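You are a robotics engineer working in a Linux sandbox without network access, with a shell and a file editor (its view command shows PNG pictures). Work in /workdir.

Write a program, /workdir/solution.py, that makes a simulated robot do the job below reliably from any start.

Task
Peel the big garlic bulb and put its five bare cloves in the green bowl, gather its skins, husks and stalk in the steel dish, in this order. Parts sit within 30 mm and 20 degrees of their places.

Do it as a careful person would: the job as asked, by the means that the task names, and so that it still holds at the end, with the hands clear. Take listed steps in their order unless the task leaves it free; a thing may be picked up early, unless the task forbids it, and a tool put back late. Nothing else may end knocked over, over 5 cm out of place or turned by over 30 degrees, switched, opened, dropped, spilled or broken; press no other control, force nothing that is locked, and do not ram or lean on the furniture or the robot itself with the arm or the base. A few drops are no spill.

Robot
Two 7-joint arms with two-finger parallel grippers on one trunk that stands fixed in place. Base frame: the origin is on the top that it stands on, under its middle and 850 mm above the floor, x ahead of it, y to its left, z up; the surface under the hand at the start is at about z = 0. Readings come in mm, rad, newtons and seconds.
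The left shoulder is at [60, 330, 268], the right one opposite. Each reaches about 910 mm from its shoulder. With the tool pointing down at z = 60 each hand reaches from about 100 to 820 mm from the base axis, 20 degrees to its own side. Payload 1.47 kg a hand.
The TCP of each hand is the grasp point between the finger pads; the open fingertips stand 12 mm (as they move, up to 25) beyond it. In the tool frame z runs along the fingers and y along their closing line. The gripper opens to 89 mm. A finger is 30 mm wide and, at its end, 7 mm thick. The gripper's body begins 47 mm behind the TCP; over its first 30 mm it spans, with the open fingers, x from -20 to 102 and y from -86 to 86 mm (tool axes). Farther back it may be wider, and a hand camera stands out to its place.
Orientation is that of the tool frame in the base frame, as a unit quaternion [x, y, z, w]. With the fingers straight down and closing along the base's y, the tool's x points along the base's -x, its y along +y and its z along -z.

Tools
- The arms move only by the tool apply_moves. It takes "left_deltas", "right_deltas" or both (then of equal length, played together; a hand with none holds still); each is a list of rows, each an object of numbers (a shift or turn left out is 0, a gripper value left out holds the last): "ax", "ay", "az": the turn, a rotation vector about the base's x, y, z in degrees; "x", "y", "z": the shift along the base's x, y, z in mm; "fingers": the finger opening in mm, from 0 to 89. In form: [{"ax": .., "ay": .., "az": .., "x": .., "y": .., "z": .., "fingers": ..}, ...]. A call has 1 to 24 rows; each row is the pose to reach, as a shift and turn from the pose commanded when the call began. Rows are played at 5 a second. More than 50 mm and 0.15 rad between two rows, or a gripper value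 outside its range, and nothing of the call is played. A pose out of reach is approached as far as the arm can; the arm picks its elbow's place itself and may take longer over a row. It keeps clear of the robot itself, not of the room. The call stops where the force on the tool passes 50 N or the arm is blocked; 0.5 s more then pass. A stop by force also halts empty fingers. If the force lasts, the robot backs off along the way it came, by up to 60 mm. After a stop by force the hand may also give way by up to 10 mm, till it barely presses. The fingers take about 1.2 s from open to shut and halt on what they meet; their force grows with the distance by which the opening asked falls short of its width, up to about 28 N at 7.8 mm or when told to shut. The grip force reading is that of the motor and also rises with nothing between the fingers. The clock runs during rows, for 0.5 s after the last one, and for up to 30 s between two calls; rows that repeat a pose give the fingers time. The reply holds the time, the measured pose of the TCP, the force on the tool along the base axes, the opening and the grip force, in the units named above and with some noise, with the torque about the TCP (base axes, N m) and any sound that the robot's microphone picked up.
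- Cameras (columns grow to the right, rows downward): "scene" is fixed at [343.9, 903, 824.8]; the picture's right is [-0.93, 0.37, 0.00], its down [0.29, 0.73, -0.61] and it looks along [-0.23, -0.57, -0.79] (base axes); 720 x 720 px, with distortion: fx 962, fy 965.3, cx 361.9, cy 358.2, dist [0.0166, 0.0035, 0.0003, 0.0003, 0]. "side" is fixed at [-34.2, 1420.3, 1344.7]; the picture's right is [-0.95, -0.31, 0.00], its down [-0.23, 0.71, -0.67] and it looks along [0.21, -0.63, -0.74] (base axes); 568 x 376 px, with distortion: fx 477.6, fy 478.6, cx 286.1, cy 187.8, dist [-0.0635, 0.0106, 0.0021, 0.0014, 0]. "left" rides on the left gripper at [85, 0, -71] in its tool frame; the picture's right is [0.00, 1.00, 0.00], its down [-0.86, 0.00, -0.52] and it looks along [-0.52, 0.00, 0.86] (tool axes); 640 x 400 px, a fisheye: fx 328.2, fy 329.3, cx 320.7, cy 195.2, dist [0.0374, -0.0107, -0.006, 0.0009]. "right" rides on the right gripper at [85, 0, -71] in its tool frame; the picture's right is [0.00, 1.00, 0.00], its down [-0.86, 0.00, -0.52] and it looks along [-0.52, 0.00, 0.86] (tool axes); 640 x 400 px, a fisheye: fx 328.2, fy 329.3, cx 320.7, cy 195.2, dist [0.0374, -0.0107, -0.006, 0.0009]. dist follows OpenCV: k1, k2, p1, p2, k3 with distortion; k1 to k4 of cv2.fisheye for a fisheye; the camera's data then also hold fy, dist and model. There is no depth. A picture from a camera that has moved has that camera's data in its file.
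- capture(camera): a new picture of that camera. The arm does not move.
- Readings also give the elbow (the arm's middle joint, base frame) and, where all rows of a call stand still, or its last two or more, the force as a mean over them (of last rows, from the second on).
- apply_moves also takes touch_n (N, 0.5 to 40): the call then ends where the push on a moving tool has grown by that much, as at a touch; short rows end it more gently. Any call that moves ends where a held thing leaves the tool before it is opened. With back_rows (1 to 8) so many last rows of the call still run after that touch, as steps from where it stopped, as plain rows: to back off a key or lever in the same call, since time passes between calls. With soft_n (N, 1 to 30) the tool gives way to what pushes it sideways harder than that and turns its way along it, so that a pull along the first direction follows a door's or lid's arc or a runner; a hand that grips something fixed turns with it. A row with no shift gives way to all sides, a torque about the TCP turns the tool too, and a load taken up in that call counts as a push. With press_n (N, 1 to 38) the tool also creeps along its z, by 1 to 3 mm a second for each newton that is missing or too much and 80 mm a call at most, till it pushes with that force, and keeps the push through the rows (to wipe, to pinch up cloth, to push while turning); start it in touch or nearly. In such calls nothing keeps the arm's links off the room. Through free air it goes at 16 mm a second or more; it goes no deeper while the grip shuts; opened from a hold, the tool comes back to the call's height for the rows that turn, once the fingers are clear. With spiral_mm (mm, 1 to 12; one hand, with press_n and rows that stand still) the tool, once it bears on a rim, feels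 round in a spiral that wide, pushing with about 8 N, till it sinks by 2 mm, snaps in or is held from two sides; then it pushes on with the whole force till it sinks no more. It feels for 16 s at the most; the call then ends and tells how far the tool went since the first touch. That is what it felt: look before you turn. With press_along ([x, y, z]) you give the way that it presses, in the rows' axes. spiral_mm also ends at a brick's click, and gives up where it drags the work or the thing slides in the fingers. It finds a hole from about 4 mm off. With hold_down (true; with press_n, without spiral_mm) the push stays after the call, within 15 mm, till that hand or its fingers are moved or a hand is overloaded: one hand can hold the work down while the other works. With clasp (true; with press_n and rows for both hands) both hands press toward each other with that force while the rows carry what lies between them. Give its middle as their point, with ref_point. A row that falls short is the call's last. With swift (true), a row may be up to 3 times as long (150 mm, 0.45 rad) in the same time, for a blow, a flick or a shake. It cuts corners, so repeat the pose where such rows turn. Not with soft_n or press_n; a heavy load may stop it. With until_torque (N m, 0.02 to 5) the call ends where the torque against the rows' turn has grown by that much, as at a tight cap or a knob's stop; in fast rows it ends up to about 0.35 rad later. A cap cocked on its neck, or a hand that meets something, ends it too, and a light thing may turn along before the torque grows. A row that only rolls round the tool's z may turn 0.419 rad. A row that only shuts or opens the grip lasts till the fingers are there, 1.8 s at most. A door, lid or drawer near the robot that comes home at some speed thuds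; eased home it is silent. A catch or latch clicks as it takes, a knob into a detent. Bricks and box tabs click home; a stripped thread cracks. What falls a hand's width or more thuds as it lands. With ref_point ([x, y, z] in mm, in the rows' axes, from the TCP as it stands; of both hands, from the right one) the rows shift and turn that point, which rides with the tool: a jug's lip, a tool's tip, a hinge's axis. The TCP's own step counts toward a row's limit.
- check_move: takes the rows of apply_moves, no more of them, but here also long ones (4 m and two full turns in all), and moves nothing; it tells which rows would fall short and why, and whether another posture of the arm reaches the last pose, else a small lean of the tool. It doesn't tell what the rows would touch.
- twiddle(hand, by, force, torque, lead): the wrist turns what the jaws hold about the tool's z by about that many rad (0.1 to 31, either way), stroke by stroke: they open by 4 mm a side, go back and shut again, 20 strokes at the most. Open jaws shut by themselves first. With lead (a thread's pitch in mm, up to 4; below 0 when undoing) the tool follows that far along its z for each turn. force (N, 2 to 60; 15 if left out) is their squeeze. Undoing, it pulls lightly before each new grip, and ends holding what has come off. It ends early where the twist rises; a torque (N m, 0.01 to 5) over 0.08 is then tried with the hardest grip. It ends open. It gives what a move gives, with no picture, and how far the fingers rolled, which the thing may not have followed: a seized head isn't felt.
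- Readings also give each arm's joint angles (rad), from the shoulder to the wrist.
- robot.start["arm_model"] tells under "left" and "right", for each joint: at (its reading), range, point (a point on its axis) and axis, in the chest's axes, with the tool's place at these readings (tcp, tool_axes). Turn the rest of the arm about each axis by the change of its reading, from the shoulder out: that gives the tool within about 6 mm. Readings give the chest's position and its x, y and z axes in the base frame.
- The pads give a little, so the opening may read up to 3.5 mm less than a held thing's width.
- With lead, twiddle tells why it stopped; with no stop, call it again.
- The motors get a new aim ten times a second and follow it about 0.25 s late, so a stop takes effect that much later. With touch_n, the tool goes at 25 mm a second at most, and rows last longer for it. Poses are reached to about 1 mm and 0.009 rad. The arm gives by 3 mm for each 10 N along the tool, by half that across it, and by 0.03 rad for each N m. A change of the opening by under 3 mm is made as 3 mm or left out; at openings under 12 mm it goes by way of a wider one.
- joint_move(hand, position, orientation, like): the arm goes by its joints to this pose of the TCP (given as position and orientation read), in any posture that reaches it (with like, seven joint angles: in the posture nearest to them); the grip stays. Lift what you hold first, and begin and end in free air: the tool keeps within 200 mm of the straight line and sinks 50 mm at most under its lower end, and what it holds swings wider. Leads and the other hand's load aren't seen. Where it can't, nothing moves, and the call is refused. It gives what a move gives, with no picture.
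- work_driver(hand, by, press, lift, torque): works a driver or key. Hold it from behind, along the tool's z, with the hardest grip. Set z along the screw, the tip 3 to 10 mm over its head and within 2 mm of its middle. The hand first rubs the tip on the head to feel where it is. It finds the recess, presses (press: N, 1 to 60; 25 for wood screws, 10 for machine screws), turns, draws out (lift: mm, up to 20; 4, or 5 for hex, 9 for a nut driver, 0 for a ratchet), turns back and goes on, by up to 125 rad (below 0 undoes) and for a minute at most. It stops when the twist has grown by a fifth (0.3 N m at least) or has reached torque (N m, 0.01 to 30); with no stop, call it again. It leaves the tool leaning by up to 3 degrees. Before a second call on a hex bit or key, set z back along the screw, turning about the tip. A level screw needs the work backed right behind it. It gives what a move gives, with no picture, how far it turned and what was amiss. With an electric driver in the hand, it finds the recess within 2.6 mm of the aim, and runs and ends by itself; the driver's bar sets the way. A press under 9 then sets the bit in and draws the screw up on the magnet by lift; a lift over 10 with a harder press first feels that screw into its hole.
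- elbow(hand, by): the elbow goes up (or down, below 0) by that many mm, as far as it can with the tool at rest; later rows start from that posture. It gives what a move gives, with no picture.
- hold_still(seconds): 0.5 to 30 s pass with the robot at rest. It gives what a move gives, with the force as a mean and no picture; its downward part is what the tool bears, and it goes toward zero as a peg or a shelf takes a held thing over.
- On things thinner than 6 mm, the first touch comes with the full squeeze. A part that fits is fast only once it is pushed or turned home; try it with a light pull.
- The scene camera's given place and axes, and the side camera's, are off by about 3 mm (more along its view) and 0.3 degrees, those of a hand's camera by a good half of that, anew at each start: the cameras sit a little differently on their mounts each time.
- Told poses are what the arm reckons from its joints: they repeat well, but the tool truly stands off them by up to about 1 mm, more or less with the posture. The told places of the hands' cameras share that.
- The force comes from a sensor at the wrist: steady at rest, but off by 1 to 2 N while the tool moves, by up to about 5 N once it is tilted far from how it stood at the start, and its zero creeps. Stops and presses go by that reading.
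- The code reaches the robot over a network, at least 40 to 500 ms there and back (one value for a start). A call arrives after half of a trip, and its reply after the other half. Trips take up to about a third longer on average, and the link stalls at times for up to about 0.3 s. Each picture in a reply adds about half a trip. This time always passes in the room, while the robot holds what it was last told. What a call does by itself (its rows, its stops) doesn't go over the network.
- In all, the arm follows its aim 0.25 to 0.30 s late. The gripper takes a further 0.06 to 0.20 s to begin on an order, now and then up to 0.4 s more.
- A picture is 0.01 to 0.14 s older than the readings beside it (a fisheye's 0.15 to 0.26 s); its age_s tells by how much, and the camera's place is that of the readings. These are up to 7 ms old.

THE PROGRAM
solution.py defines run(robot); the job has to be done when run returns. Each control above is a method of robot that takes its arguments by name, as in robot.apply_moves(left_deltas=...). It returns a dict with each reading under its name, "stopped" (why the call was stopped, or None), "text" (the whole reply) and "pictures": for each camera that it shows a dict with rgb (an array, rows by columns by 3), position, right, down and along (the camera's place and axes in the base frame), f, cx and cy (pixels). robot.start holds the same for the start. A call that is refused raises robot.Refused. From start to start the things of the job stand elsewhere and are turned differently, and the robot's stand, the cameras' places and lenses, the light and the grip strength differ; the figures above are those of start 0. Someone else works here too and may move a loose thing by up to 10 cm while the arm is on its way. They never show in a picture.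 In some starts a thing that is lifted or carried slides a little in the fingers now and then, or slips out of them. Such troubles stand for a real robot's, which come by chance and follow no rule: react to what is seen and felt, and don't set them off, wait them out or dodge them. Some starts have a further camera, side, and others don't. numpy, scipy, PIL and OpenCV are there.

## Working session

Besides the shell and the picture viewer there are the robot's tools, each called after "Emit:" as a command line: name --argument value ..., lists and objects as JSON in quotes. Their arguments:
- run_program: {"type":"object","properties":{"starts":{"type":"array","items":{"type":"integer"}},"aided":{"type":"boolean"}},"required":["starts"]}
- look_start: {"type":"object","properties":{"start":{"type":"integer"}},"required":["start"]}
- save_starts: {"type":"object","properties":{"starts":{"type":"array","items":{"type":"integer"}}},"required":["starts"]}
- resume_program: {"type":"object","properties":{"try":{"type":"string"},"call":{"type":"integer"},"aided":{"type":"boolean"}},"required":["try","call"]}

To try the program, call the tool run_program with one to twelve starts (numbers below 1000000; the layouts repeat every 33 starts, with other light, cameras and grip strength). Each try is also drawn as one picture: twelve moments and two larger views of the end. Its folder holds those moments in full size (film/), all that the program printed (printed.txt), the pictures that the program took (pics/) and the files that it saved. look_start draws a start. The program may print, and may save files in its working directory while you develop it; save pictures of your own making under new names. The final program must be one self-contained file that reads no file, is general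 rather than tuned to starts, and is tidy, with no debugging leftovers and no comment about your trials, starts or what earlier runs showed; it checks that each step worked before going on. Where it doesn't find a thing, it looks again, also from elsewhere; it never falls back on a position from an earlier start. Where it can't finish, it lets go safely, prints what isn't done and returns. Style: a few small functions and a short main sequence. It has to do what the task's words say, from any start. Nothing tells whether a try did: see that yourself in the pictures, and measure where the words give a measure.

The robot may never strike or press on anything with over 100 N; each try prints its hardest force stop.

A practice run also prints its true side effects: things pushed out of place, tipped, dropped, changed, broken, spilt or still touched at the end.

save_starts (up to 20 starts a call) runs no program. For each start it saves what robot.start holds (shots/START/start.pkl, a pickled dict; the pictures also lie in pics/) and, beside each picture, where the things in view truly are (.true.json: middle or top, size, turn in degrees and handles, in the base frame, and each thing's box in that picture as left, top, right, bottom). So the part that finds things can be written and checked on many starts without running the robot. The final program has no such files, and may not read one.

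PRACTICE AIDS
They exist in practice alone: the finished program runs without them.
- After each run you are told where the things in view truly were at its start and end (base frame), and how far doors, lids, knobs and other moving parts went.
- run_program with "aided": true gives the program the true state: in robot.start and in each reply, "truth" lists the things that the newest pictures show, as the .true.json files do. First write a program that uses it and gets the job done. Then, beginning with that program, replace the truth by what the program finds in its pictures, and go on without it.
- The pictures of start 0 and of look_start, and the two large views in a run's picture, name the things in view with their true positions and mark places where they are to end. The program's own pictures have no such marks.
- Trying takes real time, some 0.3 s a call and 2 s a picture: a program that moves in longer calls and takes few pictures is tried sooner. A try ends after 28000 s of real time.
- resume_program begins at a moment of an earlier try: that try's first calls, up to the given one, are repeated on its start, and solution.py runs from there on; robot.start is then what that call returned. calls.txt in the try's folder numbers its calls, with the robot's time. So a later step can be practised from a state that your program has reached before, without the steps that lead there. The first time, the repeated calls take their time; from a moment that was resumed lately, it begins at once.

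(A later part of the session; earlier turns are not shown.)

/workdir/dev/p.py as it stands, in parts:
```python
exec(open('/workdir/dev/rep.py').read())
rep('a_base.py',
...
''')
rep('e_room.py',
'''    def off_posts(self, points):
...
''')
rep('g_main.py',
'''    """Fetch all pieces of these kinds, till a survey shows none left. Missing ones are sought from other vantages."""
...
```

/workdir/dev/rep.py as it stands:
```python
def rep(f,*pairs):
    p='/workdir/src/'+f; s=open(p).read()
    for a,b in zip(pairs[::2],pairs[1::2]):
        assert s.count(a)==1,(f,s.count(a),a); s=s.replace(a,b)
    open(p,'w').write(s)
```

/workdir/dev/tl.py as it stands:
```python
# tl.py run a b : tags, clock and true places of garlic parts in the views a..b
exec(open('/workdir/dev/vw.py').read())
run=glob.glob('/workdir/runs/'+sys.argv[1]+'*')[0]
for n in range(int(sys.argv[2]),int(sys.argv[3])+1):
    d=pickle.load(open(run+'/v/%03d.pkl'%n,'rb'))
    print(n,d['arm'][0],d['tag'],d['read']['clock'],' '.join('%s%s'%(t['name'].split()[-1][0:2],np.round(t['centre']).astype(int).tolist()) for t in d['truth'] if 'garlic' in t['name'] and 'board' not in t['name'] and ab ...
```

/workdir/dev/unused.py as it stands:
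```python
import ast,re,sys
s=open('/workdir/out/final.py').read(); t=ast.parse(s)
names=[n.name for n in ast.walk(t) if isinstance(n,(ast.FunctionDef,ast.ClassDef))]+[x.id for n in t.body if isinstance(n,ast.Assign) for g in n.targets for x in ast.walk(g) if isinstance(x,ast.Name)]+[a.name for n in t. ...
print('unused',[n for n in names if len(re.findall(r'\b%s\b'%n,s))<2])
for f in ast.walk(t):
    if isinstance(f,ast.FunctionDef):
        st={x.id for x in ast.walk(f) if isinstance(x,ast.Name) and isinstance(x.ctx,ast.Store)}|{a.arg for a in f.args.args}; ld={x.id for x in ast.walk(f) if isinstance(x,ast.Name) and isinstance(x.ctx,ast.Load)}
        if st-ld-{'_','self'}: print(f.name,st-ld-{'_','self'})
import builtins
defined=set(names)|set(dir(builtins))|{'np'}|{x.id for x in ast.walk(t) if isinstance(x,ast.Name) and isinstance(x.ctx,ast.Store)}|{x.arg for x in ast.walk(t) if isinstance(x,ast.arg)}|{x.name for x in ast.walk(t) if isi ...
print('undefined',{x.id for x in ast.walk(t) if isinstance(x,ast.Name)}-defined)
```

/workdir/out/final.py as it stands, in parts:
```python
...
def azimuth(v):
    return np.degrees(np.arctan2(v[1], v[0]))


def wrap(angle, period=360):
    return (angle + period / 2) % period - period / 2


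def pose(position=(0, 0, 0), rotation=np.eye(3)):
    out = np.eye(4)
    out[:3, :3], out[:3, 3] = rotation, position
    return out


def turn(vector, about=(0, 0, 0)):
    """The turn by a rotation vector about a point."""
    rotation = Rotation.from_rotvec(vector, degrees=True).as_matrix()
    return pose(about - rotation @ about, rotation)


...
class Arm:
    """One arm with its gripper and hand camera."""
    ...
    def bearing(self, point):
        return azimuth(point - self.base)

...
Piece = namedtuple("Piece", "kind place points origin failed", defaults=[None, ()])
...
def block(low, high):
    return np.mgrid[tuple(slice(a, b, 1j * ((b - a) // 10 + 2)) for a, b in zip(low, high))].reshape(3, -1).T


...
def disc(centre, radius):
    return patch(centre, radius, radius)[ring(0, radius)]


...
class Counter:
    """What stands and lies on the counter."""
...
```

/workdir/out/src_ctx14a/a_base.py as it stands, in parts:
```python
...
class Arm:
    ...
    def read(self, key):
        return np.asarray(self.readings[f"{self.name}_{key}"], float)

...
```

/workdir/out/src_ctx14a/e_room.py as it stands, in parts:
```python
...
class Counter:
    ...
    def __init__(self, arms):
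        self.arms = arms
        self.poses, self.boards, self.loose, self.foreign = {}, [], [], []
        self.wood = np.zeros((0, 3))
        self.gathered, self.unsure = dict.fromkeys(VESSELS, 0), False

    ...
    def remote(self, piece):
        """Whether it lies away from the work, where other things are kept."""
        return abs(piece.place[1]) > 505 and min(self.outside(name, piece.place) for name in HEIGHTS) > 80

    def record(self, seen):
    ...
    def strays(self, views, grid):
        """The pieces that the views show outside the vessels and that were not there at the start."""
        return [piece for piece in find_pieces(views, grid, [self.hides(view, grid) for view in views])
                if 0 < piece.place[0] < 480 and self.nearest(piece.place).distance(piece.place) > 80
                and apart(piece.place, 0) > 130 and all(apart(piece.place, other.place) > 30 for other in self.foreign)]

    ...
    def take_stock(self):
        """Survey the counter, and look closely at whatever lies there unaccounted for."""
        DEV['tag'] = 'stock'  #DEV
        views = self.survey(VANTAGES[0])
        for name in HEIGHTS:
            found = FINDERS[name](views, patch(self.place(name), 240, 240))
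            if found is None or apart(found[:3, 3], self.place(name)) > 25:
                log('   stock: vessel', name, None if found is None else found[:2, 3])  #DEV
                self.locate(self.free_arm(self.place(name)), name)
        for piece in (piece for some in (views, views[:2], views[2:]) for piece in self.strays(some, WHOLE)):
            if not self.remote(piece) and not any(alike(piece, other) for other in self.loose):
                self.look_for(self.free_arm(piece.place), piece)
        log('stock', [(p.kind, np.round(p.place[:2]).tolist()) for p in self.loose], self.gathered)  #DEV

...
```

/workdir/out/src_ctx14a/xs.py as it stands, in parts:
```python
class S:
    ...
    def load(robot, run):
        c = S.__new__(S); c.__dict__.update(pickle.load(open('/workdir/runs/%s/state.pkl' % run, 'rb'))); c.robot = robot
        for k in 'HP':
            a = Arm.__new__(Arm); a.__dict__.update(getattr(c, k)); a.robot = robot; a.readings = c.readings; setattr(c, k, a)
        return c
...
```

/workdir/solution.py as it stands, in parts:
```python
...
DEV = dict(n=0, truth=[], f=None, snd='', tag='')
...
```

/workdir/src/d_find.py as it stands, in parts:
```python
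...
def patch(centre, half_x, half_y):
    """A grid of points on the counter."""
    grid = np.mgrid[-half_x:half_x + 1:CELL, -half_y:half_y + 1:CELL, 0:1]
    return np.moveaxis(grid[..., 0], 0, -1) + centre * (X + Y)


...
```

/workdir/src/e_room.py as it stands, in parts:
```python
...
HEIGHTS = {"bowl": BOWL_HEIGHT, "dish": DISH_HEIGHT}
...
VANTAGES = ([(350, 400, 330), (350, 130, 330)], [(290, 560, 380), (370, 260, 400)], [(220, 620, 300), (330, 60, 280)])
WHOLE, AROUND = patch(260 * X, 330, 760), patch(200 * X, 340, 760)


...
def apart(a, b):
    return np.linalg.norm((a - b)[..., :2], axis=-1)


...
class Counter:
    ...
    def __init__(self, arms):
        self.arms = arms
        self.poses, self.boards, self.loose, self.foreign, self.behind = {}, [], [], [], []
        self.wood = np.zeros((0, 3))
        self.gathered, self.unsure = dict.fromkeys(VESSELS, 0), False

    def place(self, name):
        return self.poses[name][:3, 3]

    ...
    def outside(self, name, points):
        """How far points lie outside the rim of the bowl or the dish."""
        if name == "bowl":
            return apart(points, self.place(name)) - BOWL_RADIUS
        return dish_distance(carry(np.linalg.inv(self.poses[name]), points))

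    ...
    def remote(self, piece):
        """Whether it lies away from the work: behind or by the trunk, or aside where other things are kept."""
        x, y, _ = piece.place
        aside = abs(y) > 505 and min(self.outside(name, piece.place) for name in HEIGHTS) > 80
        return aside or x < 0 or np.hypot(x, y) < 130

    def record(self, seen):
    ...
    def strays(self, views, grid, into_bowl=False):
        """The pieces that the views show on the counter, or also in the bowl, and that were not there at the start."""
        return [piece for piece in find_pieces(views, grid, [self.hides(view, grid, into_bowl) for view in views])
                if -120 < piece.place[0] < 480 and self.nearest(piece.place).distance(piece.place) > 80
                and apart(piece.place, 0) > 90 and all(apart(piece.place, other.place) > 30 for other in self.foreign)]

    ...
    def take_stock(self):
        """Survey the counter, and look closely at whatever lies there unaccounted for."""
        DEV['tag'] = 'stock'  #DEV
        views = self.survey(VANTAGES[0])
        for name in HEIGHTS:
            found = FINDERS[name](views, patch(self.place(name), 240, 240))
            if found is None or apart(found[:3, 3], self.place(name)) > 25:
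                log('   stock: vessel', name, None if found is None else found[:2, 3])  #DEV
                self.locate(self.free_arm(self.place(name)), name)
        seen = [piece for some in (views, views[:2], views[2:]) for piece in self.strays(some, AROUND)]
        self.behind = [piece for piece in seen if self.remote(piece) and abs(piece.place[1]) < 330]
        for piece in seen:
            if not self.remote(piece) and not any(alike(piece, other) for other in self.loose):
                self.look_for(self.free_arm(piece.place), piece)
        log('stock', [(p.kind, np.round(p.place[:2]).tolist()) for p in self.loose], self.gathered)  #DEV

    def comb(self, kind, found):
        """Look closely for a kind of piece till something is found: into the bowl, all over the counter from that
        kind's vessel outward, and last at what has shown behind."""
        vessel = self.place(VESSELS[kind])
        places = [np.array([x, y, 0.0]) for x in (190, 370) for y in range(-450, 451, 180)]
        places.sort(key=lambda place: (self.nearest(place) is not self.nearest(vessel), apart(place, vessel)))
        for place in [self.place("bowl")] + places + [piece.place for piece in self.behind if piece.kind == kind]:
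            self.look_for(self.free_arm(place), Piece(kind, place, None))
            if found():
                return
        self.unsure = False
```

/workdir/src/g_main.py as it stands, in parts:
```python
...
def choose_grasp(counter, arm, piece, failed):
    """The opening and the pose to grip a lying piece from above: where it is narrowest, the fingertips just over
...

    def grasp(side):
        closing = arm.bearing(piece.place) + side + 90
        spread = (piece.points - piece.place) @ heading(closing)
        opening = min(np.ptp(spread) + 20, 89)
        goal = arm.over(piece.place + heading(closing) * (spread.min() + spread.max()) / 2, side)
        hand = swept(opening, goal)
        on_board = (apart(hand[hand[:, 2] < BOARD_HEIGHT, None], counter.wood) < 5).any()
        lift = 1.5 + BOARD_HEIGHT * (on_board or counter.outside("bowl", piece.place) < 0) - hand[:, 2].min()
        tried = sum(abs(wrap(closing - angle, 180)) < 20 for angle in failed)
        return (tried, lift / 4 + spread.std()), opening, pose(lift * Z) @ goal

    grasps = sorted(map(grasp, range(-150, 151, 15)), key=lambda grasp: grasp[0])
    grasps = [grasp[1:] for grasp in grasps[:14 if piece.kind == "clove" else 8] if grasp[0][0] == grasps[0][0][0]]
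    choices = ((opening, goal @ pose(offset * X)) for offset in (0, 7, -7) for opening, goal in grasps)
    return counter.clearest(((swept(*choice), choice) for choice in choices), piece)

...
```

```bash
cd /workdir; cat runs/124_start6632/log.txt | cut -c1-200; cat runs/124_start6632/printed.txt
```

```text
  look 2 skin [400.0, -480.0] skin [9, 6] [1600, 45, 35] ( skin 6)
pick skin right open 65 clear 14 z 26.2 gap 32.8
joint_move refused right [193.0, 137.0, 200.0] [0.0, 0.0, -1.0] [345.0, -156.7, 200.0] it found no way there; nothing moved
  SHORT right 1164.5 16.33 [193.0, 137.0, 200.0] [1.1, 0.0, 0.2, 2.1, -0.0, 1.0, -1.0]
joint_move refused right [193.0, 137.0, 200.0] [0.0, 0.0, -1.0] [200.1, 122.3, 200.0] it found no way there; nothing moved
  SHORT right 1166.2 16.5 [193.0, 137.0, 200.0] [1.1, 0.0, 0.2, 2.1, -0.0, 1.0, -1.0]
joint_move refused right [193.0, 137.0, 200.0] [0.0, 0.0, -1.0] [345.0, -225.7, 300.0] it found no way there; nothing moved
  SHORT right 1178.9 18.06 [193.0, 137.0, 200.0] [1.0, 0.0, 0.3, 2.1, -0.0, 1.0, -1.0]
joint_move refused right [193.0, 137.0, 200.0] [0.0, 0.0, -1.0] [199.7, 120.9, 204.7] it found no way there; nothing moved
   put True 20.0 [203.2, 139.0, 69.7] 1187.9
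WRONG skin
  look 6 skin [400.0, -170.0] skin [4, -9] [1568, 46, 33] ( skin 5)
pick skin right open 69 clear 13 z 26.3 gap 32.0
   put True 12.48 [288.2, -358.9, 67.0] 1232.3
  look 12 skin [330.0, -160.0] husk [-73, 116] [712, 31, 22] ( husk 14)
  look 14 husk [368.0, -91.0] husk [-1, -1] [2000, 67, 35] ( husk 11)
pick husk right open 66 clear 16 z 26.4 gap 28.3
joint_move refused right [191.0, 139.0, 200.0] [0.0, 0.0, -1.0] [366.9, -95.8, 200.0] it found no way there; nothing moved
  STOP right 1274.5 stopped in row 4 (right hand): the held thing left the tool; the commanded pose is now the
joint_move refused right [191.0, 139.0, 200.0] [0.0, 0.0, -1.0] [308.9, -18.0, 200.0] it found no way there; nothing moved
  SHORT right 1278.2 18.67 [191.0, 139.0, 200.0] [1.1, 0.1, 0.2, 2.1, -0.0, 1.0, -1.0]
joint_move refused right [191.0, 139.0, 200.0] [0.0, 0.0, -1.0] [345.0, -224.6, 300.0] it found no way there; nothing moved
  SHORT right 1290.7 20.54 [191.0, 139.0, 200.0] [1.0, 0.0, 0.3, 2.1, -0.0, 1.0, -1.0]
   put False 20.0 [203.3, 139.3, 105.8] 1297.5
WRONG husk
  look 18 husk [257.0, -44.0] husk [-2, 4] [840, 50, 21] ( husk 11)
  STOP right 1318.1 stopped in row 2 (right hand): the force on the tool passed its limit at 50 N (the reading
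pick husk right open 46 clear 13 z 34.6 FAILED gap 0.0 <thud>
  look 20 husk [395.0, -22.0] husk [0, 0] [984, 49, 24] ( husk 13); husk [-11, -78] [876, 51, 23] ( husk 14)
pick husk right open 56 clear 5 z 26.6 gap 29.1
   put True 16.75 [272.4, -265.9, 67.8] 1358.1
  look 26 husk [330.0, -160.0] husk [57, 64] [388, 35, 15] ( husk 18)
  look 28 husk [452.0, -227.0] husk [-4, 0] [648, 49, 18] ( husk 13)
pick husk right open 48 clear 3 z 26.6 gap 6.0
   put True 10.92 [315.3, -305.7, 67.6] 1416.2
  look 32 husk [387.0, -96.0] husk [-2, -4] [652, 50, 18] ( husk 15); husk [-30, 40] [768, 53, 19] ( husk 14)
pick husk right open 53 clear 15 z 26.4 gap 16.4
   put True 16.42 [246.1, -318.4, 67.5] 1456.2
  look 36 husk [357.0, -56.0] husk [-1, 0] [812, 52, 20] ( husk 14)
pick husk right open 45 clear 20 z 26.7 gap 17.9
   put True 13.14 [254.3, -370.7, 67.9] 1492.9
  look 40 stalk [262.0, 17.0] stalk [-1, 0] [824, 92, 10] (stalk 1)
pick stalk right open 73 clear 2 z 25.9 gap 9.9
   put True 20.0 [280.5, -312.1, 67.5] 1530.8
  look 46 husk [256.0, -41.0] 
stock [] {'clove': 5, 'skin': 1, 'husk': 4, 'stalk': 1}
  look 54 husk [191.0, 139.0] skin [12, 13] [1332, 43, 31] ( skin 4); clove [-14, -20] [368, 19, 19] (clove 2); clove [-27, 1] [272, 19, 15] (clove 4)
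  look 56 skin [203.0, 152.0] skin [-2, 4] [1648, 47, 35] ( skin 7)
   crowded
pick skin left open 72 clear 2 z 45.9 gap 30.4
   put True 20.0 [340.5, 150.1, 32.2] 1621.0
  look 58 skin [340.0, 150.0] skin [-4, 18] [1564, 45, 34] ( skin 4)
pick skin right open 65 clear 20 z 26.8 gap 32.5
   put True 10.06 [237.4, -266.4, 68.1] 1672.0
stock [('clove', [197.0, 117.0]), ('clove', [163.0, 141.0])] {'clove': 5, 'skin': 2, 'husk': 4, 'stalk': 1}
  look 68 husk [191.0, 139.0] clove [4, 19] [848, 44, 19] (clove 12); clove [-25, -1] [268, 19, 15] (clove 3); clove [-14, -22] [380, 20, 19] (clove 3)
  look 72 husk [190.0, -270.0] 
  look 76 husk [370.0, -270.0] 
  look 80 husk [190.0, -450.0] 
  look 84 husk [370.0, -450.0] 
  look 88 husk [190.0, -90.0] 
  look 92 husk [370.0, -90.0] 
  look 96 husk [190.0, 90.0] 
  look 100 husk [370.0, 90.0] 
  look 104 husk [190.0, 270.0] 
  look 108 husk [370.0, 270.0] 
  look 112 husk [190.0, 450.0] 
  look 116 husk [370.0, 450.0] 
joint_move refused right [-100.6, -37.2, 200.0] [0.2, -0.4, -0.9] [260.0, -510.0, 300.0] it found no way there; nothing moved
  STOP right 1923.8 stopped in row 3 (right hand): the arm was blocked (forearm on something outside); the com
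joint_move refused right [-100.6, -37.2, 200.0] [0.2, -0.4, -0.9] [236.9, -478.2, 294.1] it found no way there; nothing moved
  STOP right 1926.8 stopped in row 2 (right hand): the arm was blocked (forearm on something outside); the com
joint_move refused right [-100.6, -37.2, 200.0] [0.2, -0.4, -0.9] [260.0, -510.0, 300.0] it found no way there; nothing moved
  STOP right 1932.8 stopped in row 3 (right hand): the arm was blocked (forearm on something outside); the com
joint_move refused right [-100.6, -37.2, 200.0] [0.2, -0.4, -0.9] [235.4, -477.4, 293.6] it found no way there; nothing moved
  STOP right 1938.5 stopped in row 5 (right hand): the arm was blocked (forearm on something outside); the com
joint_move refused right [-100.6, -37.2, 200.0] [0.2, -0.4, -0.9] [191.4, -419.4, 281.4] it found no way there; nothing moved
  STOP right 1942.0 stopped in row 3 (right hand): the arm was blocked (forearm on something outside); the com
joint_move refused right [-100.6, -37.2, 200.0] [0.2, -0.4, -0.9] [260.0, -510.0, 300.0] it found no way there; nothing moved
  STOP right 1951.6 stopped in row 6 (right hand): the arm was blocked (forearm on something outside); the com
joint_move refused right [-100.6, -37.2, 200.0] [0.2, -0.4, -0.9] [187.6, -415.3, 279.0] it found no way there; nothing moved
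  STOP right 1956.2 stopped in row 3 (right hand): the arm was blocked (forearm on something outside); the com
joint_move refused right [-100.6, -37.2, 200.0] [0.2, -0.4, -0.9] [188.0, -400.2, 276.4] it found no way there; nothing moved
  STOP right 1959.4 stopped in row 1 (right hand): the arm was blocked (forearm on something outside); the com
joint_move refused right [-100.6, -37.2, 200.0] [0.2, -0.4, -0.9] [260.0, -510.0, 300.0] it found no way there; nothing moved
  STOP right 1971.4 stopped in row 4 (right hand): the arm was blocked (forearm on something outside); the com
joint_move refused right [-100.6, -37.2, 200.0] [0.2, -0.4, -0.9] [232.6, -474.8, 292.0] it found no way there; nothing moved
  STOP right 1973.7 stopped in row 3 (right hand): the arm was blocked (forearm on something outside); the com
  STOP right 1975.7 stopped in row 2 (right hand): the arm was blocked (forearm on something outside); the com
joint_move refused right [-100.6, -37.2, 200.0] [0.2, -0.4, -0.9] [226.2, -468.7, 289.2] it found no way there; nothing moved
  STOP right 1977.7 stopped in row 3 (right hand): the arm was blocked (forearm on something outside); the com
  STOP right 1979.4 stopped in row 2 (right hand): the arm was blocked (forearm on something outside); the com
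joint_move refused right [-100.6, -37.2, 200.0] [0.2, -0.4, -0.9] [260.0, -510.0, 300.0] it found no way there; nothing moved
  STOP right 1986.2 stopped in row 8 (right hand): the arm was blocked; the commanded pose is now the measured
  STOP right 1987.9 stopped in row 2 (right hand): the arm was blocked (forearm on something outside); the com
  look 120 husk [-60.0, -111.0] 
joint_move refused right [-102.5, -39.9, 200.0] [0.2, -0.4, -0.9] [258.4, -507.3, 298.0] it found no way there; nothing moved
  STOP right 1992.7 stopped in row 3 (right hand): the arm was blocked (forearm on something outside); the com
joint_move refused right [-102.5, -39.9, 200.0] [0.2, -0.4, -0.9] [232.9, -473.0, 289.8] it found no way there; nothing moved
  STOP right 1996.2 stopped in row 3 (right hand): the arm was blocked (forearm on something outside); the com
joint_move refused right [-102.5, -39.9, 200.0] [0.2, -0.4, -0.9] [260.0, -510.0, 300.0] it found no way there; nothing moved
  STOP right 2002.0 stopped in row 3 (right hand): the arm was blocked (forearm on something outside); the com
joint_move refused right [-102.5, -39.9, 200.0] [0.2, -0.4, -0.9] [236.0, -477.5, 292.2] it found no way there; nothing moved
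  STOP right 2007.3 stopped in row 4 (right hand): the arm was blocked (forearm on something outside); the com
joint_move refused right [-102.5, -39.9, 200.0] [0.2, -0.4, -0.9] [198.8, -429.5, 282.4] it found no way there; nothing moved
  STOP right 2010.8 stopped in row 3 (right hand): the arm was blocked (forearm on something outside); the com
joint_move refused right [-102.5, -39.9, 200.0] [0.2, -0.4, -0.9] [260.0, -510.0, 300.0] it found no way there; nothing moved
  STOP right 2019.3 stopped in row 6 (right hand): the arm was blocked (forearm on something outside); the com
joint_move refused right [-102.5, -39.9, 200.0] [0.2, -0.4, -0.9] [189.7, -419.4, 279.1] it found no way there; nothing moved
  STOP right 2025.0 stopped in row 2 (right hand): the arm was blocked (forearm on something outside); the com
joint_move refused right [-102.5, -39.9, 200.0] [0.2, -0.4, -0.9] [189.3, -420.6, 279.6] it found no way there; nothing moved
  STOP right 2027.0 stopped in row 3 (right hand): the arm was blocked (forearm on something outside); the com
joint_move refused right [-102.5, -39.9, 200.0] [0.2, -0.4, -0.9] [260.0, -510.0, 300.0] it found no way there; nothing moved
  STOP right 2038.9 stopped in row 3 (right hand): the arm was blocked (forearm on something outside); the com
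joint_move refused right [-102.5, -39.9, 200.0] [0.2, -0.4, -0.9] [233.1, -476.1, 293.0] it found no way there; nothing moved
  STOP right 2041.0 stopped in row 3 (right hand): the arm was blocked (forearm on something outside); the com
  STOP right 2043.1 stopped in row 2 (right hand): the arm was blocked (forearm on something outside); the com
joint_move refused right [-102.5, -39.9, 200.0] [0.2, -0.4, -0.9] [225.5, -469.1, 290.6] it found no way there; nothing moved
  STOP right 2045.1 stopped in row 3 (right hand): the arm was blocked (forearm on something outside); the com
  STOP right 2046.8 stopped in row 2 (right hand): the arm was blocked (forearm on something outside); the com
joint_move refused right [-102.5, -39.9, 200.0] [0.2, -0.4, -0.9] [260.0, -510.0, 300.0] it found no way there; nothing moved
  STOP right 2054.5 stopped in row 8 (right hand): the arm was blocked; the commanded pose is now the measured
  STOP right 2056.3 stopped in row 2 (right hand): the arm was blocked (forearm on something outside); the com
  look 124 husk [-61.0, -114.0] 
DONE {'clove': 5, 'skin': 2, 'husk': 4, 'stalk': 1} 2056.3 elbow (-118, [260.0, -510.0, 300.0], [0.0, 0.0, -1.0])
```

```bash
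cd /workdir; python3 - <<'EOF'
exec(open('/workdir/dev/rep.py').read())
rep('e_room.py',
'''WHOLE, AROUND = patch(260 * X, 330, 760), patch(200 * X, 340, 760)
''','''WHOLE = patch(260 * X, 330, 760)
''',
'''self.foreign, self.behind = {}, [], [], [], []''','''self.foreign = {}, [], [], []''',
'''        """Whether it lies away from the work: behind or by the trunk, or aside where other things are kept."""
        x, y, _ = piece.place
        aside = abs(y) > 505 and min(self.outside(name, piece.place) for name in HEIGHTS) > 80
        return aside or x < 0 or np.hypot(x, y) < 130
''',
'''        """Whether it lies away from the work, where other things are kept."""
        return abs(piece.place[1]) > 505 and min(self.outside(name, piece.place) for name in HEIGHTS) > 80
''',
'''if -120 < piece.place[0] < 480''','''if 0 < piece.place[0] < 480''',
'''apart(piece.place, 0) > 90''','''apart(piece.place, 0) > 130''',
'''        seen = [piece for some in (views, views[:2], views[2:]) for piece in self.strays(some, AROUND)]
        self.behind = [piece for piece in seen if self.remote(piece) and abs(piece.place[1]) < 330]
        for piece in seen:
''','''        for piece in (piece for some in (views, views[:2], views[2:]) for piece in self.strays(some, WHOLE)):
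''',
'''        """Look closely for a kind of piece till something is found: into the bowl, all over the counter from that
        kind's vessel outward, and last at what has shown behind."""
''','''        """Look into the bowl, then all over the counter from that kind's vessel outward, till something is found."""
''',
''' + places + [piece.place for piece in self.behind if piece.kind == kind]:''',''' + places:''')
rep('g_main.py','AROUND','WHOLE')
EOF
grep -A1 "husk \[25[0-9]" runs/121_start6632/log.txt | grep -v stock | cut -c1-150; awk '$2>1305 && $2<1324' runs/124_start6632/calls.txt | tr '\n' ';'; python3 dev/tl.py 124_start6632 17 19 | sed 's/cl\[[^]]*\] //g'; python3 dev/zs.py 124_start6632 17,18,27,28 60 4 "[257,-44,7]"
```

```text
  look 163 husk [258.0, -42.0] husk [-3, 1] [856, 51, 22] ( husk 12)
pick husk right open 46 clear 14 z 34.2 gap 20.3
875 1307.1 s joint_move;876 1307.2 s capture;877 1309.3 s apply_moves;878 1311.9 s joint_move;879 1313.3 s apply_moves;880 1315.5 s apply_moves;881 1317.1 s apply_moves;882 1318.1 s apply_moves;883 1319.7 s apply_moves;884 1320.7 s apply_moves;885 1322.2 s apply_moves;17 r piece 1303.8 hu[403,-32,11] hu[442,-239,9] hu[370,-101,11] hu[260,-30,12] hu[-68,-117,10] sk[207,153,32] st[261,16,7]
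18 r piece 1307.1 hu[403,-32,11] hu[442,-239,9] hu[370,-101,11] hu[260,-30,12] hu[-68,-117,10] sk[207,153,32] st[261,16,7]
19 r piece 1324.3 hu[403,-32,11] hu[442,-239,9] hu[370,-101,11] hu[344,-50,12] hu[-68,-117,10] sk[207,153,32] st[261,16,7]
```

View /workdir/out/m.png

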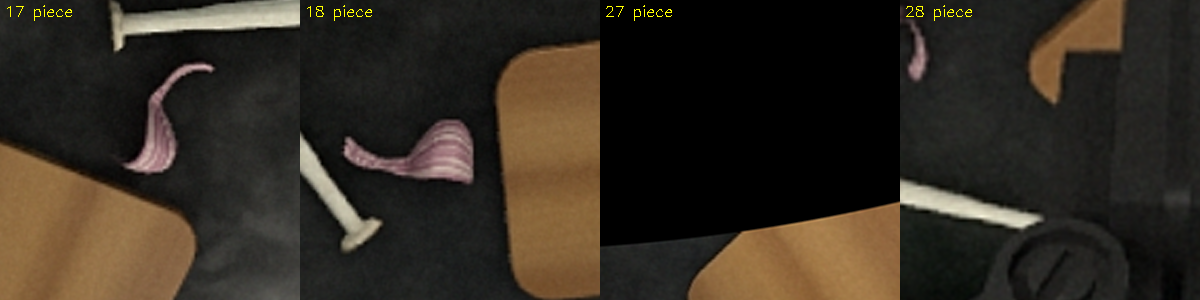

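```bash
cd /workdir; python3 - <<'EOF'
exec(open('/workdir/dev/rep.py').read())
rep('g_main.py',
'''    def grasp(side):
        closing''','''    def misses(side):
        return sum(abs(wrap(arm.bearing(piece.place) + side + 90 - angle, 180)) < 20 for angle in failed)

    def grasp(side):
        closing''',
'''        tried = sum(abs(wrap(closing - angle, 180)) < 20 for angle in failed)
        return (tried, lift / 4 + spread.std()), opening, pose(lift * Z) @ goal

    grasps = sorted(map(grasp, range(-150, 151, 15)), key=lambda grasp: grasp[0])
    grasps = [grasp[1:] for grasp in grasps[:14 if piece.kind == "clove" else 8] if grasp[0][0] == grasps[0][0][0]]
    choices = ((opening, goal @ pose(offset * X)) for offset in (0, 7, -7) for opening, goal in grasps)
''','''        return lift / 4 + spread.std(), opening, pose(lift * Z) @ goal

    sides = range(-150, 151, 15)
    fresh = [side for side in sides if misses(side) == min(map(misses, sides))]
    grasps = sorted(map(grasp, fresh), key=lambda grasp: grasp[0])[:14 if piece.kind == "clove" else 8]
    choices = ((opening, goal @ pose(offset * X)) for offset in (0, 7, -7) for _, opening, goal in grasps)
''')
EOF
./mkf.sh; cat mkfinal.sh; ./mkfinal.sh; awk 'length>120' out/final.py; python3 dev/unused.py; cat > dev/cg.py <<'EOF'
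exec(open('/workdir/solution.py').read())
log=print
import pickle
r=dict(pickle.load(open('/workdir/shots/15/start.pkl','rb')))
c=Counter([Arm(None,n,r) for n in('left','right')]); c.poses=dict(bowl=pose([274,-206,0]),dish=pose([234,200,0])@turn(-108*Z))
p=Piece('clove',np.array([337.,68,0]),disc(np.array([337.,68,0]),10)); h=Piece('husk',np.array([315.,64,0]),block((308,40,0),(324,80,1))*(X+Y)); c.loose=[p,h]
f=()
for k in range(5):
    o,g=choose_grasp(c,c.arms[1],p,f); print(round(o),g[:3,3].round(),round(azimuth(g[:3,1])),DEV['gap']); f+=(azimuth(g[:3,1]),)
EOF
python3 dev/cg.py; cp -r src out/src_ctx14b
```

```text
1443 solution.py
#!/bin/bash
python3 - <<'PY'
import re
parts=[]
for n in "a_base b_bulb c_fit d_find e_room f_peel g_main".split():
    lines=[]
    for l in open(f'/workdir/src/{n}.py').read().split('\n'):
        if l.rstrip().endswith('#DEV'): continue
        lines.append(l.replace('#FINAL ',''))
    parts.append('\n'.join(lines).strip('\n'))
open('/workdir/out/final.py','w').write('\n\n\n'.join(parts)+'\n')
PY
python3 -c "exec(open('/workdir/out/final.py').read())"; wc -l /workdir/out/final.py
grep -n "DEV\|log(\|heard()\|dev_\|truth" /workdir/out/final.py
python3 -m pyflakes /workdir/out/final.py 2>&1 | head
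1331 /workdir/out/final.py
96:        self.logs = np.log(cv2.GaussianBlur(np.float32(picture["rgb"]), (0, 0), 0.8) + 12)
101:        self.slopes = [cv2.Sobel(np.log(np.exp(self.logs) + 13), -1, dx, 1 - dx) / 8 for dx in (1, 0)]
python3.13: No module named pyflakes
unused ['numpy']
undefined set()
40 [344.  67.  26.] -95 3.297611474832674
40 [337.  68.  26.] -140 2.101981895885956
40 [342.  73.  26.] -50 2.0936253635977473
40 [338.  75.  26.] -5 1.7779430700842254
40 [344.  67.  26.] -95 3.297611474832674
```

Emit:
run_program --starts '[9919,9923,9925,9904,9930,9900,9907,9913]' --aided true

```text
start 9919: the program ran to its end; ended at 1220 s after 724 calls; force stops 0; side effects: none; picture: runs/125_start9919/film.png
truly, at the start (base frame, mm): bowl middle [341.0, 125.0, 34.0], turned -14.0 degrees; steel dish middle [118.0, 529.0, 30.0], turned -118.0 degrees; purple garlic husk middle [227.0, 297.0, 38.0], turned -96.0 degrees; purple garlic husk middle [238.0, 312.0, 38.0], turned -95.0 degrees; purple garlic husk middle [230.0, 328.0, 38.0], turned -96.0 degrees; purple garlic husk middle [208.0, 328.0, 38.0], turned -96.0 degrees; purple garlic husk middle [206.0, 302.0, 38.0], turned -96.0 degrees; big garlic skin middle [220.0, 298.0, 32.0], turned -96.0 degrees; big garlic skin middle [223.0, 329.0, 32.0], turned -96.0 degrees; big garlic stalk middle [222.0, 313.0, 52.0], turned -96.0 degrees
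truly, at the end (base frame, mm): bowl middle [341.0, 125.0, 34.0], turned -14.0 degrees; big garlic clove middle [353.0, 134.0, 15.0], turned 7.0 degrees; big garlic clove middle [329.0, 159.0, 14.0], turned 83.0 degrees; big garlic clove middle [339.0, 115.0, 15.0], turned -111.0 degrees; big garlic clove middle [314.0, 140.0, 9.0], turned 22.0 degrees; big garlic clove middle [309.0, 115.0, 19.0], turned 14.0 degrees; steel dish middle [118.0, 529.0, 30.0], turned -118.0 degrees; purple garlic husk middle [81.0, 528.0, 12.0], turned -140.0 degrees; purple garlic husk middle [179.0, 521.0, 14.0], turned 9.0 degrees; purple garlic husk middle [155.0, 513.0, 15.0], turned -170.0 degrees; purple garlic husk middle [84.0, 521.0, 16.0], turned 160.0 degrees; purple garlic husk middle [137.0, 567.0, 9.0], turned 7.0 degrees; big garlic skin middle [117.0, 465.0, 19.0], turned -30.0 degrees; big garlic skin middle [120.0, 584.0, 22.0], turned -41.0 degrees; big garlic stalk middle [126.0, 522.0, 11.0], turned 144.0 degrees; mortar middle [248.0, -612.0, 45.0], turned -90.0 degrees

start 9923: the program ran to its end; ended at 1637 s after 864 calls; force stops 0; side effects: none; picture: runs/125_start9923/film.png
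truly, at the start (base frame, mm): bowl middle [345.0, 100.0, 34.0], turned 95.0 degrees; steel dish middle [112.0, 534.0, 30.0], turned -54.0 degrees; purple garlic husk middle [246.0, 259.0, 38.0], turned -66.0 degrees; purple garlic husk middle [248.0, 278.0, 38.0], turned -66.0 degrees; purple garlic husk middle [233.0, 288.0, 38.0], turned -66.0 degrees; purple garlic husk middle [214.0, 277.0, 38.0], turned -66.0 degrees; purple garlic husk middle [225.0, 253.0, 38.0], turned -66.0 degrees; big garlic skin middle [239.0, 257.0, 32.0], turned -66.0 degrees; big garlic skin middle [226.0, 285.0, 32.0], turned -66.0 degrees; big garlic stalk middle [233.0, 271.0, 52.0], turned -66.0 degrees; little garlic board middle [233.0, 271.0, 4.0], turned -66.0 degrees
truly, at the end (base frame, mm): bowl middle [345.0, 100.0, 34.0], turned 95.0 degrees; big garlic clove middle [371.0, 80.0, 12.0], turned 109.0 degrees; big garlic clove middle [329.0, 85.0, 15.0], turned 148.0 degrees; big garlic clove middle [359.0, 103.0, 12.0], turned 22.0 degrees; big garlic clove middle [345.0, 128.0, 9.0], turned 140.0 degrees; big garlic clove middle [338.0, 99.0, 14.0], turned 96.0 degrees; steel dish middle [112.0, 534.0, 30.0], turned -54.0 degrees; purple garlic husk middle [80.0, 524.0, 25.0], turned -156.0 degrees; purple garlic husk middle [115.0, 573.0, 24.0], turned -7.0 degrees; purple garlic husk middle [140.0, 549.0, 15.0], turned 121.0 degrees; purple garlic husk middle [73.0, 550.0, 21.0], turned -25.0 degrees; purple garlic husk middle [130.0, 466.0, 16.0], turned -47.0 degrees; big garlic skin middle [114.0, 507.0, 25.0], turned -168.0 degrees; big garlic skin middle [106.0, 553.0, 19.0], turned -179.0 degrees; big garlic stalk middle [151.0, 536.0, 12.0], turned -33.0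 degrees; mortar middle [248.0, -612.0, 45.0], turned -90.0 degrees

start 9925: the program ran to its end; ended at 1710 s after 844 calls; force stops 0; side effects: none; picture: runs/125_start9925/film.png
truly, at the start (base frame, mm): bowl middle [196.0, -142.0, 34.0], turned 159.0 degrees; big garlic clove middle [222.0, -342.0, 26.0], turned 56.0 degrees; steel dish middle [243.0, -562.0, 30.0], turned 157.0 degrees; purple garlic husk middle [238.0, -316.0, 38.0], turned 56.0 degrees; purple garlic husk middle [221.0, -324.0, 38.0], turned 56.0 degrees; purple garlic husk middle [220.0, -342.0, 38.0], turned 56.0 degrees; purple garlic husk middle [240.0, -352.0, 38.0], turned 56.0 degrees; purple garlic husk middle [255.0, -331.0, 38.0], turned 56.0 degrees; big garlic skin middle [244.0, -320.0, 32.0], turned 56.0 degrees; big garlic skin middle [226.0, -346.0, 32.0], turned 56.0 degrees; big garlic stalk middle [235.0, -333.0, 52.0], turned 56.0 degrees; garlic skin middle [126.0, -1015.0, 16.0], turned 96.0 degrees; garlic bulb middle [122.0, -1029.0, 27.0], turned 96.0 degrees; garlic skin middle [111.0, -1018.0, 16.0], turned 96.0 degrees; garlic skin middle [133.0, -1025.0, 16.0], turned 96.0 degrees; garlic skin middle [113.0, -1035.0, 16.0], turned 96.0 degrees
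truly, at the end (base frame, mm): bowl middle [196.0, -142.0, 34.0], turned 159.0 degrees; big garlic clove middle [224.0, -138.0, 10.0], turned 36.0 degrees; big garlic clove middle [178.0, -158.0, 15.0], turned -147.0 degrees; big garlic clove middle [207.0, -129.0, 20.0], turned -167.0 degrees; big garlic clove middle [194.0, -121.0, 14.0], turned 81.0 degrees; big garlic clove middle [190.0, -174.0, 10.0], turned 21.0 degrees; steel dish middle [243.0, -562.0, 30.0], turned 157.0 degrees; purple garlic husk middle [182.0, -546.0, 9.0], turned 149.0 degrees; purple garlic husk middle [283.0, -557.0, 17.0], turned -124.0 degrees; purple garlic husk middle [276.0, -618.0, 15.0], turned 73.0 degrees; purple garlic husk middle [231.0, -590.0, 17.0], turned -115.0 degrees; purple garlic husk middle [201.0, -546.0, 17.0], turned 2.0 degrees; big garlic skin middle [299.0, -577.0, 19.0], turned 17.0 degrees; big garlic skin middle [221.0, -497.0, 18.0], turned -99.0 degrees; big garlic stalk middle [241.0, -575.0, 11.0], turned 36.0 degrees; mortar middle [152.0, 612.0, 45.0], turned 90.0 degrees

start 9904: the program ran to its end; ended at 1569 s after 936 calls; force stops 0; side effects: none; picture: runs/125_start9904/film.png
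truly, at the start (base frame, mm): bowl middle [265.0, 214.0, 34.0], turned -145.0 degrees; steel dish middle [251.0, -204.0, 30.0], turned 128.0 degrees; purple garlic husk middle [231.0, 30.0, 38.0], turned 73.0 degrees; purple garlic husk middle [218.0, 17.0, 38.0], turned 73.0 degrees; purple garlic husk middle [222.0, -1.0, 38.0], turned 73.0 degrees; purple garlic husk middle [244.0, -4.0, 38.0], turned 73.0 degrees; purple garlic husk middle [251.0, 21.0, 38.0], turned 73.0 degrees; big garlic skin middle [238.0, 28.0, 32.0], turned 73.0 degrees; big garlic skin middle [229.0, -2.0, 32.0], turned 73.0 degrees; big garlic stalk middle [233.0, 13.0, 52.0], turned 73.0 degrees; little garlic board middle [233.0, 13.0, 4.0], turned 73.0 degrees
truly, at the end (base frame, mm): bowl middle [265.0, 214.0, 34.0], turned -145.0 degrees; big garlic clove middle [257.0, 192.0, 10.0], turned 61.0 degrees; big garlic clove middle [268.0, 202.0, 18.0], turned -178.0 degrees; big garlic clove middle [272.0, 224.0, 12.0], turned 170.0 degrees; big garlic clove middle [285.0, 201.0, 9.0], turned -55.0 degrees; big garlic clove middle [250.0, 240.0, 13.0], turned -167.0 degrees; steel dish middle [251.0, -204.0, 30.0], turned 128.0 degrees; purple garlic husk middle [249.0, -269.0, 15.0], turned -83.0 degrees; purple garlic husk middle [275.0, -190.0, 13.0], turned 169.0 degrees; purple garlic husk middle [241.0, -208.0, 15.0], turned 131.0 degrees; purple garlic husk middle [253.0, -172.0, 24.0], turned 154.0 degrees; purple garlic husk middle [247.0, -265.0, 16.0], turned -85.0 degrees; big garlic skin middle [274.0, -229.0, 19.0], turned 104.0 degrees; big garlic skin middle [228.0, -182.0, 19.0], turned 127.0 degrees; big garlic stalk middle [181.0, -204.0, 11.0], turned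 18.0 degrees; garlic bulb middle [110.0, -761.0, 27.0], turned 99.0 degrees
truly, parts that move: right pantry cupboard door turns from 0 (shut) to 90 (open) degrees: 0 at the start, 0 to 0 on the way, 0 at the end
Not known to be in the dish: 1 husk(s).

start 9930: the program ran to its end; ended at 598 s after 393 calls; force stops 0; side effects: none; picture: runs/125_start9930/film.png
truly, at the start (base frame, mm): bowl middle [194.0, 133.0, 34.0], turned 101.0 degrees; big garlic clove middle [224.0, -83.0, 26.0], turned 84.0 degrees; steel dish middle [302.0, -310.0, 30.0], turned -111.0 degrees; purple garlic husk middle [203.0, -77.0, 38.0], turned 84.0 degrees; purple garlic husk middle [192.0, -92.0, 38.0], turned 84.0 degrees; purple garlic husk middle [200.0, -109.0, 38.0], turned 84.0 degrees; purple garlic husk middle [222.0, -108.0, 38.0], turned 84.0 degrees; purple garlic husk middle [225.0, -82.0, 38.0], turned 84.0 degrees; big garlic skin middle [210.0, -78.0, 32.0], turned 84.0 degrees; big garlic skin middle [207.0, -109.0, 32.0], turned 84.0 degrees; big garlic stalk middle [209.0, -94.0, 52.0], turned 84.0 degrees; little garlic board middle [209.0, -94.0, 4.0], turned 84.0 degrees
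truly, at the end (base frame, mm): bowl middle [194.0, 133.0, 34.0], turned 101.0 degrees; big garlic clove middle [324.0, 71.0, 18.0], turned 99.0 degrees; big garlic clove middle [318.0, 55.0, 18.0], turned 99.0 degrees; big garlic clove middle [329.0, 42.0, 18.0], turned 99.0 degrees; big garlic clove middle [348.0, 48.0, 18.0], turned 99.0 degrees; big garlic clove middle [344.0, 72.0, 18.0], turned 99.0 degrees; steel dish middle [302.0, -310.0, 30.0], turned -111.0 degrees; purple garlic husk middle [304.0, -21.0, 9.0], turned 118.0 degrees; purple garlic husk middle [277.0, -19.0, 6.0], turned 82.0 degrees; purple garlic husk middle [328.0, 41.0, 32.0], turned 101.0 degrees; purple garlic husk middle [293.0, 19.0, 3.0], turned -139.0 degrees; purple garlic husk middle [398.0, -155.0, 13.0], turned 167.0 degrees; big garlic skin middle [403.0, -477.0, 15.0], turned -149.0 degrees; big garlic skin middle [357.0, 21.0, 14.0], turned -77.0 degrees; big garlic stalk middle [332.0, 58.0, 44.0], turned 99.0 degrees; ramekin middle [400.0, 760.0, 23.0], turned 90.0 degrees
Not done: a husk doesn't come off.
Not known to be in the bowl: 5 clove(s).
Not known to be in the dish: 2 skin(s).
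Not known to be in the dish: 5 husk(s).
Not known to be in the dish: 1 stalk(s).

start 9900: the program ran to its end; ended at 1556 s after 916 calls; force stops 0; side effects: none; picture: runs/125_start9900/film.png
truly, at the start (base frame, mm): bowl middle [256.0, 72.0, 34.0], turned -173.0 degrees; steel dish middle [185.0, 521.0, 30.0], turned -138.0 degrees; purple garlic husk middle [192.0, 251.0, 38.0], turned -82.0 degrees; purple garlic husk middle [199.0, 268.0, 38.0], turned -82.0 degrees; purple garlic husk middle [187.0, 282.0, 38.0], turned -82.0 degrees; purple garlic husk middle [166.0, 276.0, 38.0], turned -82.0 degrees; purple garlic husk middle [170.0, 251.0, 38.0], turned -82.0 degrees; big garlic skin middle [185.0, 250.0, 32.0], turned -82.0 degrees; big garlic skin middle [180.0, 281.0, 32.0], turned -82.0 degrees; big garlic stalk middle [182.0, 266.0, 52.0], turned -82.0 degrees
truly, at the end (base frame, mm): bowl middle [256.0, 72.0, 34.0], turned -173.0 degrees; big garlic clove middle [272.0, 69.0, 15.0], turned -48.0 degrees; big garlic clove middle [259.0, 91.0, 10.0], turned 169.0 degrees; big garlic clove middle [233.0, 86.0, 12.0], turned -4.0 degrees; big garlic clove middle [228.0, 61.0, 16.0], turned -23.0 degrees; big garlic clove middle [252.0, 47.0, 16.0], turned -165.0 degrees; steel dish middle [185.0, 521.0, 30.0], turned -138.0 degrees; purple garlic husk middle [239.0, 512.0, 15.0], turned 106.0 degrees; purple garlic husk middle [139.0, 520.0, 13.0], turned -22.0 degrees; purple garlic husk middle [217.0, 491.0, 15.0], turned 90.0 degrees; purple garlic husk middle [178.0, 480.0, 7.0], turned 11.0 degrees; purple garlic husk middle [164.0, 569.0, 16.0], turned 143.0 degrees; big garlic skin middle [158.0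, 451.0, 18.0], turned -98.0 degrees; big garlic skin middle [183.0, 527.0, 17.0], turned 152.0 degrees; big garlic stalk middle [192.0, 551.0, 12.0], turned 9.0 degrees; mortar middle [248.0, -612.0, 45.0], turned -90.0 degrees

start 9907: the program ran to its end; ended at 1356 s after 844 calls; force stops 0; side effects: none; picture: runs/125_start9907/film.png
truly, at the start (base frame, mm): bowl middle [285.0, -271.0, 34.0], turned 165.0 degrees; steel dish middle [250.0, 228.0, 30.0], turned 49.0 degrees; purple garlic husk middle [167.0, -41.0, 38.0], turned -76.0 degrees; purple garlic husk middle [173.0, -23.0, 38.0], turned -76.0 degrees; purple garlic husk middle [160.0, -10.0, 38.0], turned -76.0 degrees; purple garlic husk middle [139.0, -18.0, 38.0], turned -76.0 degrees; purple garlic husk middle [145.0, -43.0, 38.0], turned -76.0 degrees; big garlic skin middle [161.0, -43.0, 32.0], turned -76.0 degrees; big garlic skin middle [153.0, -12.0, 32.0], turned -76.0 degrees; big garlic stalk middle [157.0, -27.0, 52.0], turned -76.0 degrees; little garlic board middle [157.0, -27.0, 4.0], turned -76.0 degrees
truly, at the end (base frame, mm): bowl middle [285.0, -271.0, 34.0], turned 165.0 degrees; big garlic clove middle [281.0, -291.0, 15.0], turned -1.0 degrees; big garlic clove middle [285.0, -269.0, 20.0], turned -172.0 degrees; big garlic clove middle [276.0, -245.0, 11.0], turned 137.0 degrees; big garlic clove middle [308.0, -267.0, 16.0], turned 116.0 degrees; big garlic clove middle [301.0, -252.0, 13.0], turned 25.0 degrees; steel dish middle [250.0, 228.0, 30.0], turned 49.0 degrees; purple garlic husk middle [246.0, 270.0, 22.0], turned -168.0 degrees; purple garlic husk middle [220.0, 252.0, 13.0], turned -46.0 degrees; purple garlic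 husk middle [282.0, 177.0, 9.0], turned -47.0 degrees; purple garlic husk middle [296.0, 232.0, 23.0], turned -127.0 degrees; purple garlic husk middle [183.0, 209.0, 16.0], turned -138.0 degrees; big garlic skin middle [238.0, 212.0, 17.0], turned 58.0 degrees; big garlic skin middle [276.0, 247.0, 19.0], turned 77.0 degrees; big garlic stalk middle [261.0, 225.0, 11.0], turned -111.0 degrees; garlic bulb middle [250.0, 731.0, 27.0], turned -111.0 degrees

start 9913: the program ran to its end; ended at 1466 s after 905 calls; force stops 0; side effects: none; picture: runs/125_start9913/film.png
truly, at the start (base frame, mm): bowl middle [247.0, -266.0, 34.0], turned 140.0 degrees; steel dish middle [244.0, 222.0, 30.0], turned -118.0 degrees; purple garlic husk middle [142.0, -23.0, 38.0], turned -98.0 degrees; purple garlic husk middle [153.0, -9.0, 38.0], turned -98.0 degrees; purple garlic husk middle [146.0, 8.0, 38.0], turned -98.0 degrees; purple garlic husk middle [124.0, 8.0, 38.0], turned -98.0 degrees; purple garlic husk middle [121.0, -18.0, 38.0], turned -98.0 degrees; big garlic skin middle [135.0, -22.0, 32.0], turned -98.0 degrees; big garlic skin middle [139.0, 9.0, 32.0], turned -98.0 degrees; big garlic stalk middle [137.0, -7.0, 52.0], turned -98.0 degrees; little garlic board middle [137.0, -7.0, 4.0], turned -98.0 degrees
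truly, at the end (base frame, mm): bowl middle [247.0, -266.0, 34.0], turned 140.0 degrees; big garlic clove middle [243.0, -275.0, 15.0], turned 73.0 degrees; big garlic clove middle [279.0, -266.0, 15.0], turned 112.0 degrees; big garlic clove middle [233.0, -263.0, 15.0], turned 40.0 degrees; big garlic clove middle [237.0, -242.0, 9.0], turned 167.0 degrees; big garlic clove middle [267.0, -249.0, 20.0], turned -88.0 degrees; steel dish middle [244.0, 222.0, 30.0], turned -118.0 degrees; purple garlic husk middle [172.0, 198.0, 12.0], turned 169.0 degrees; purple garlic husk middle [208.0, 238.0, 13.0], turned -88.0 degrees; purple garlic husk middle [255.0, 216.0, 15.0], turned 96.0 degrees; purple garlic husk middle [278.0, 236.0, 16.0], turned -137.0 degrees; purple garlic husk middle [229.0, 266.0, 16.0], turned -90.0 degrees; big garlic skin middle [208.0, 206.0, 19.0], turned 63.0 degrees; big garlic skin middle [266.0, 284.0, 24.0], turned -101.0 degrees; big garlic stalk middle [262.0, 227.0, 11.0], turned -142.0 degrees; garlic bulb middle [285.0, 741.0, 27.0], turned -79.0 degrees
```

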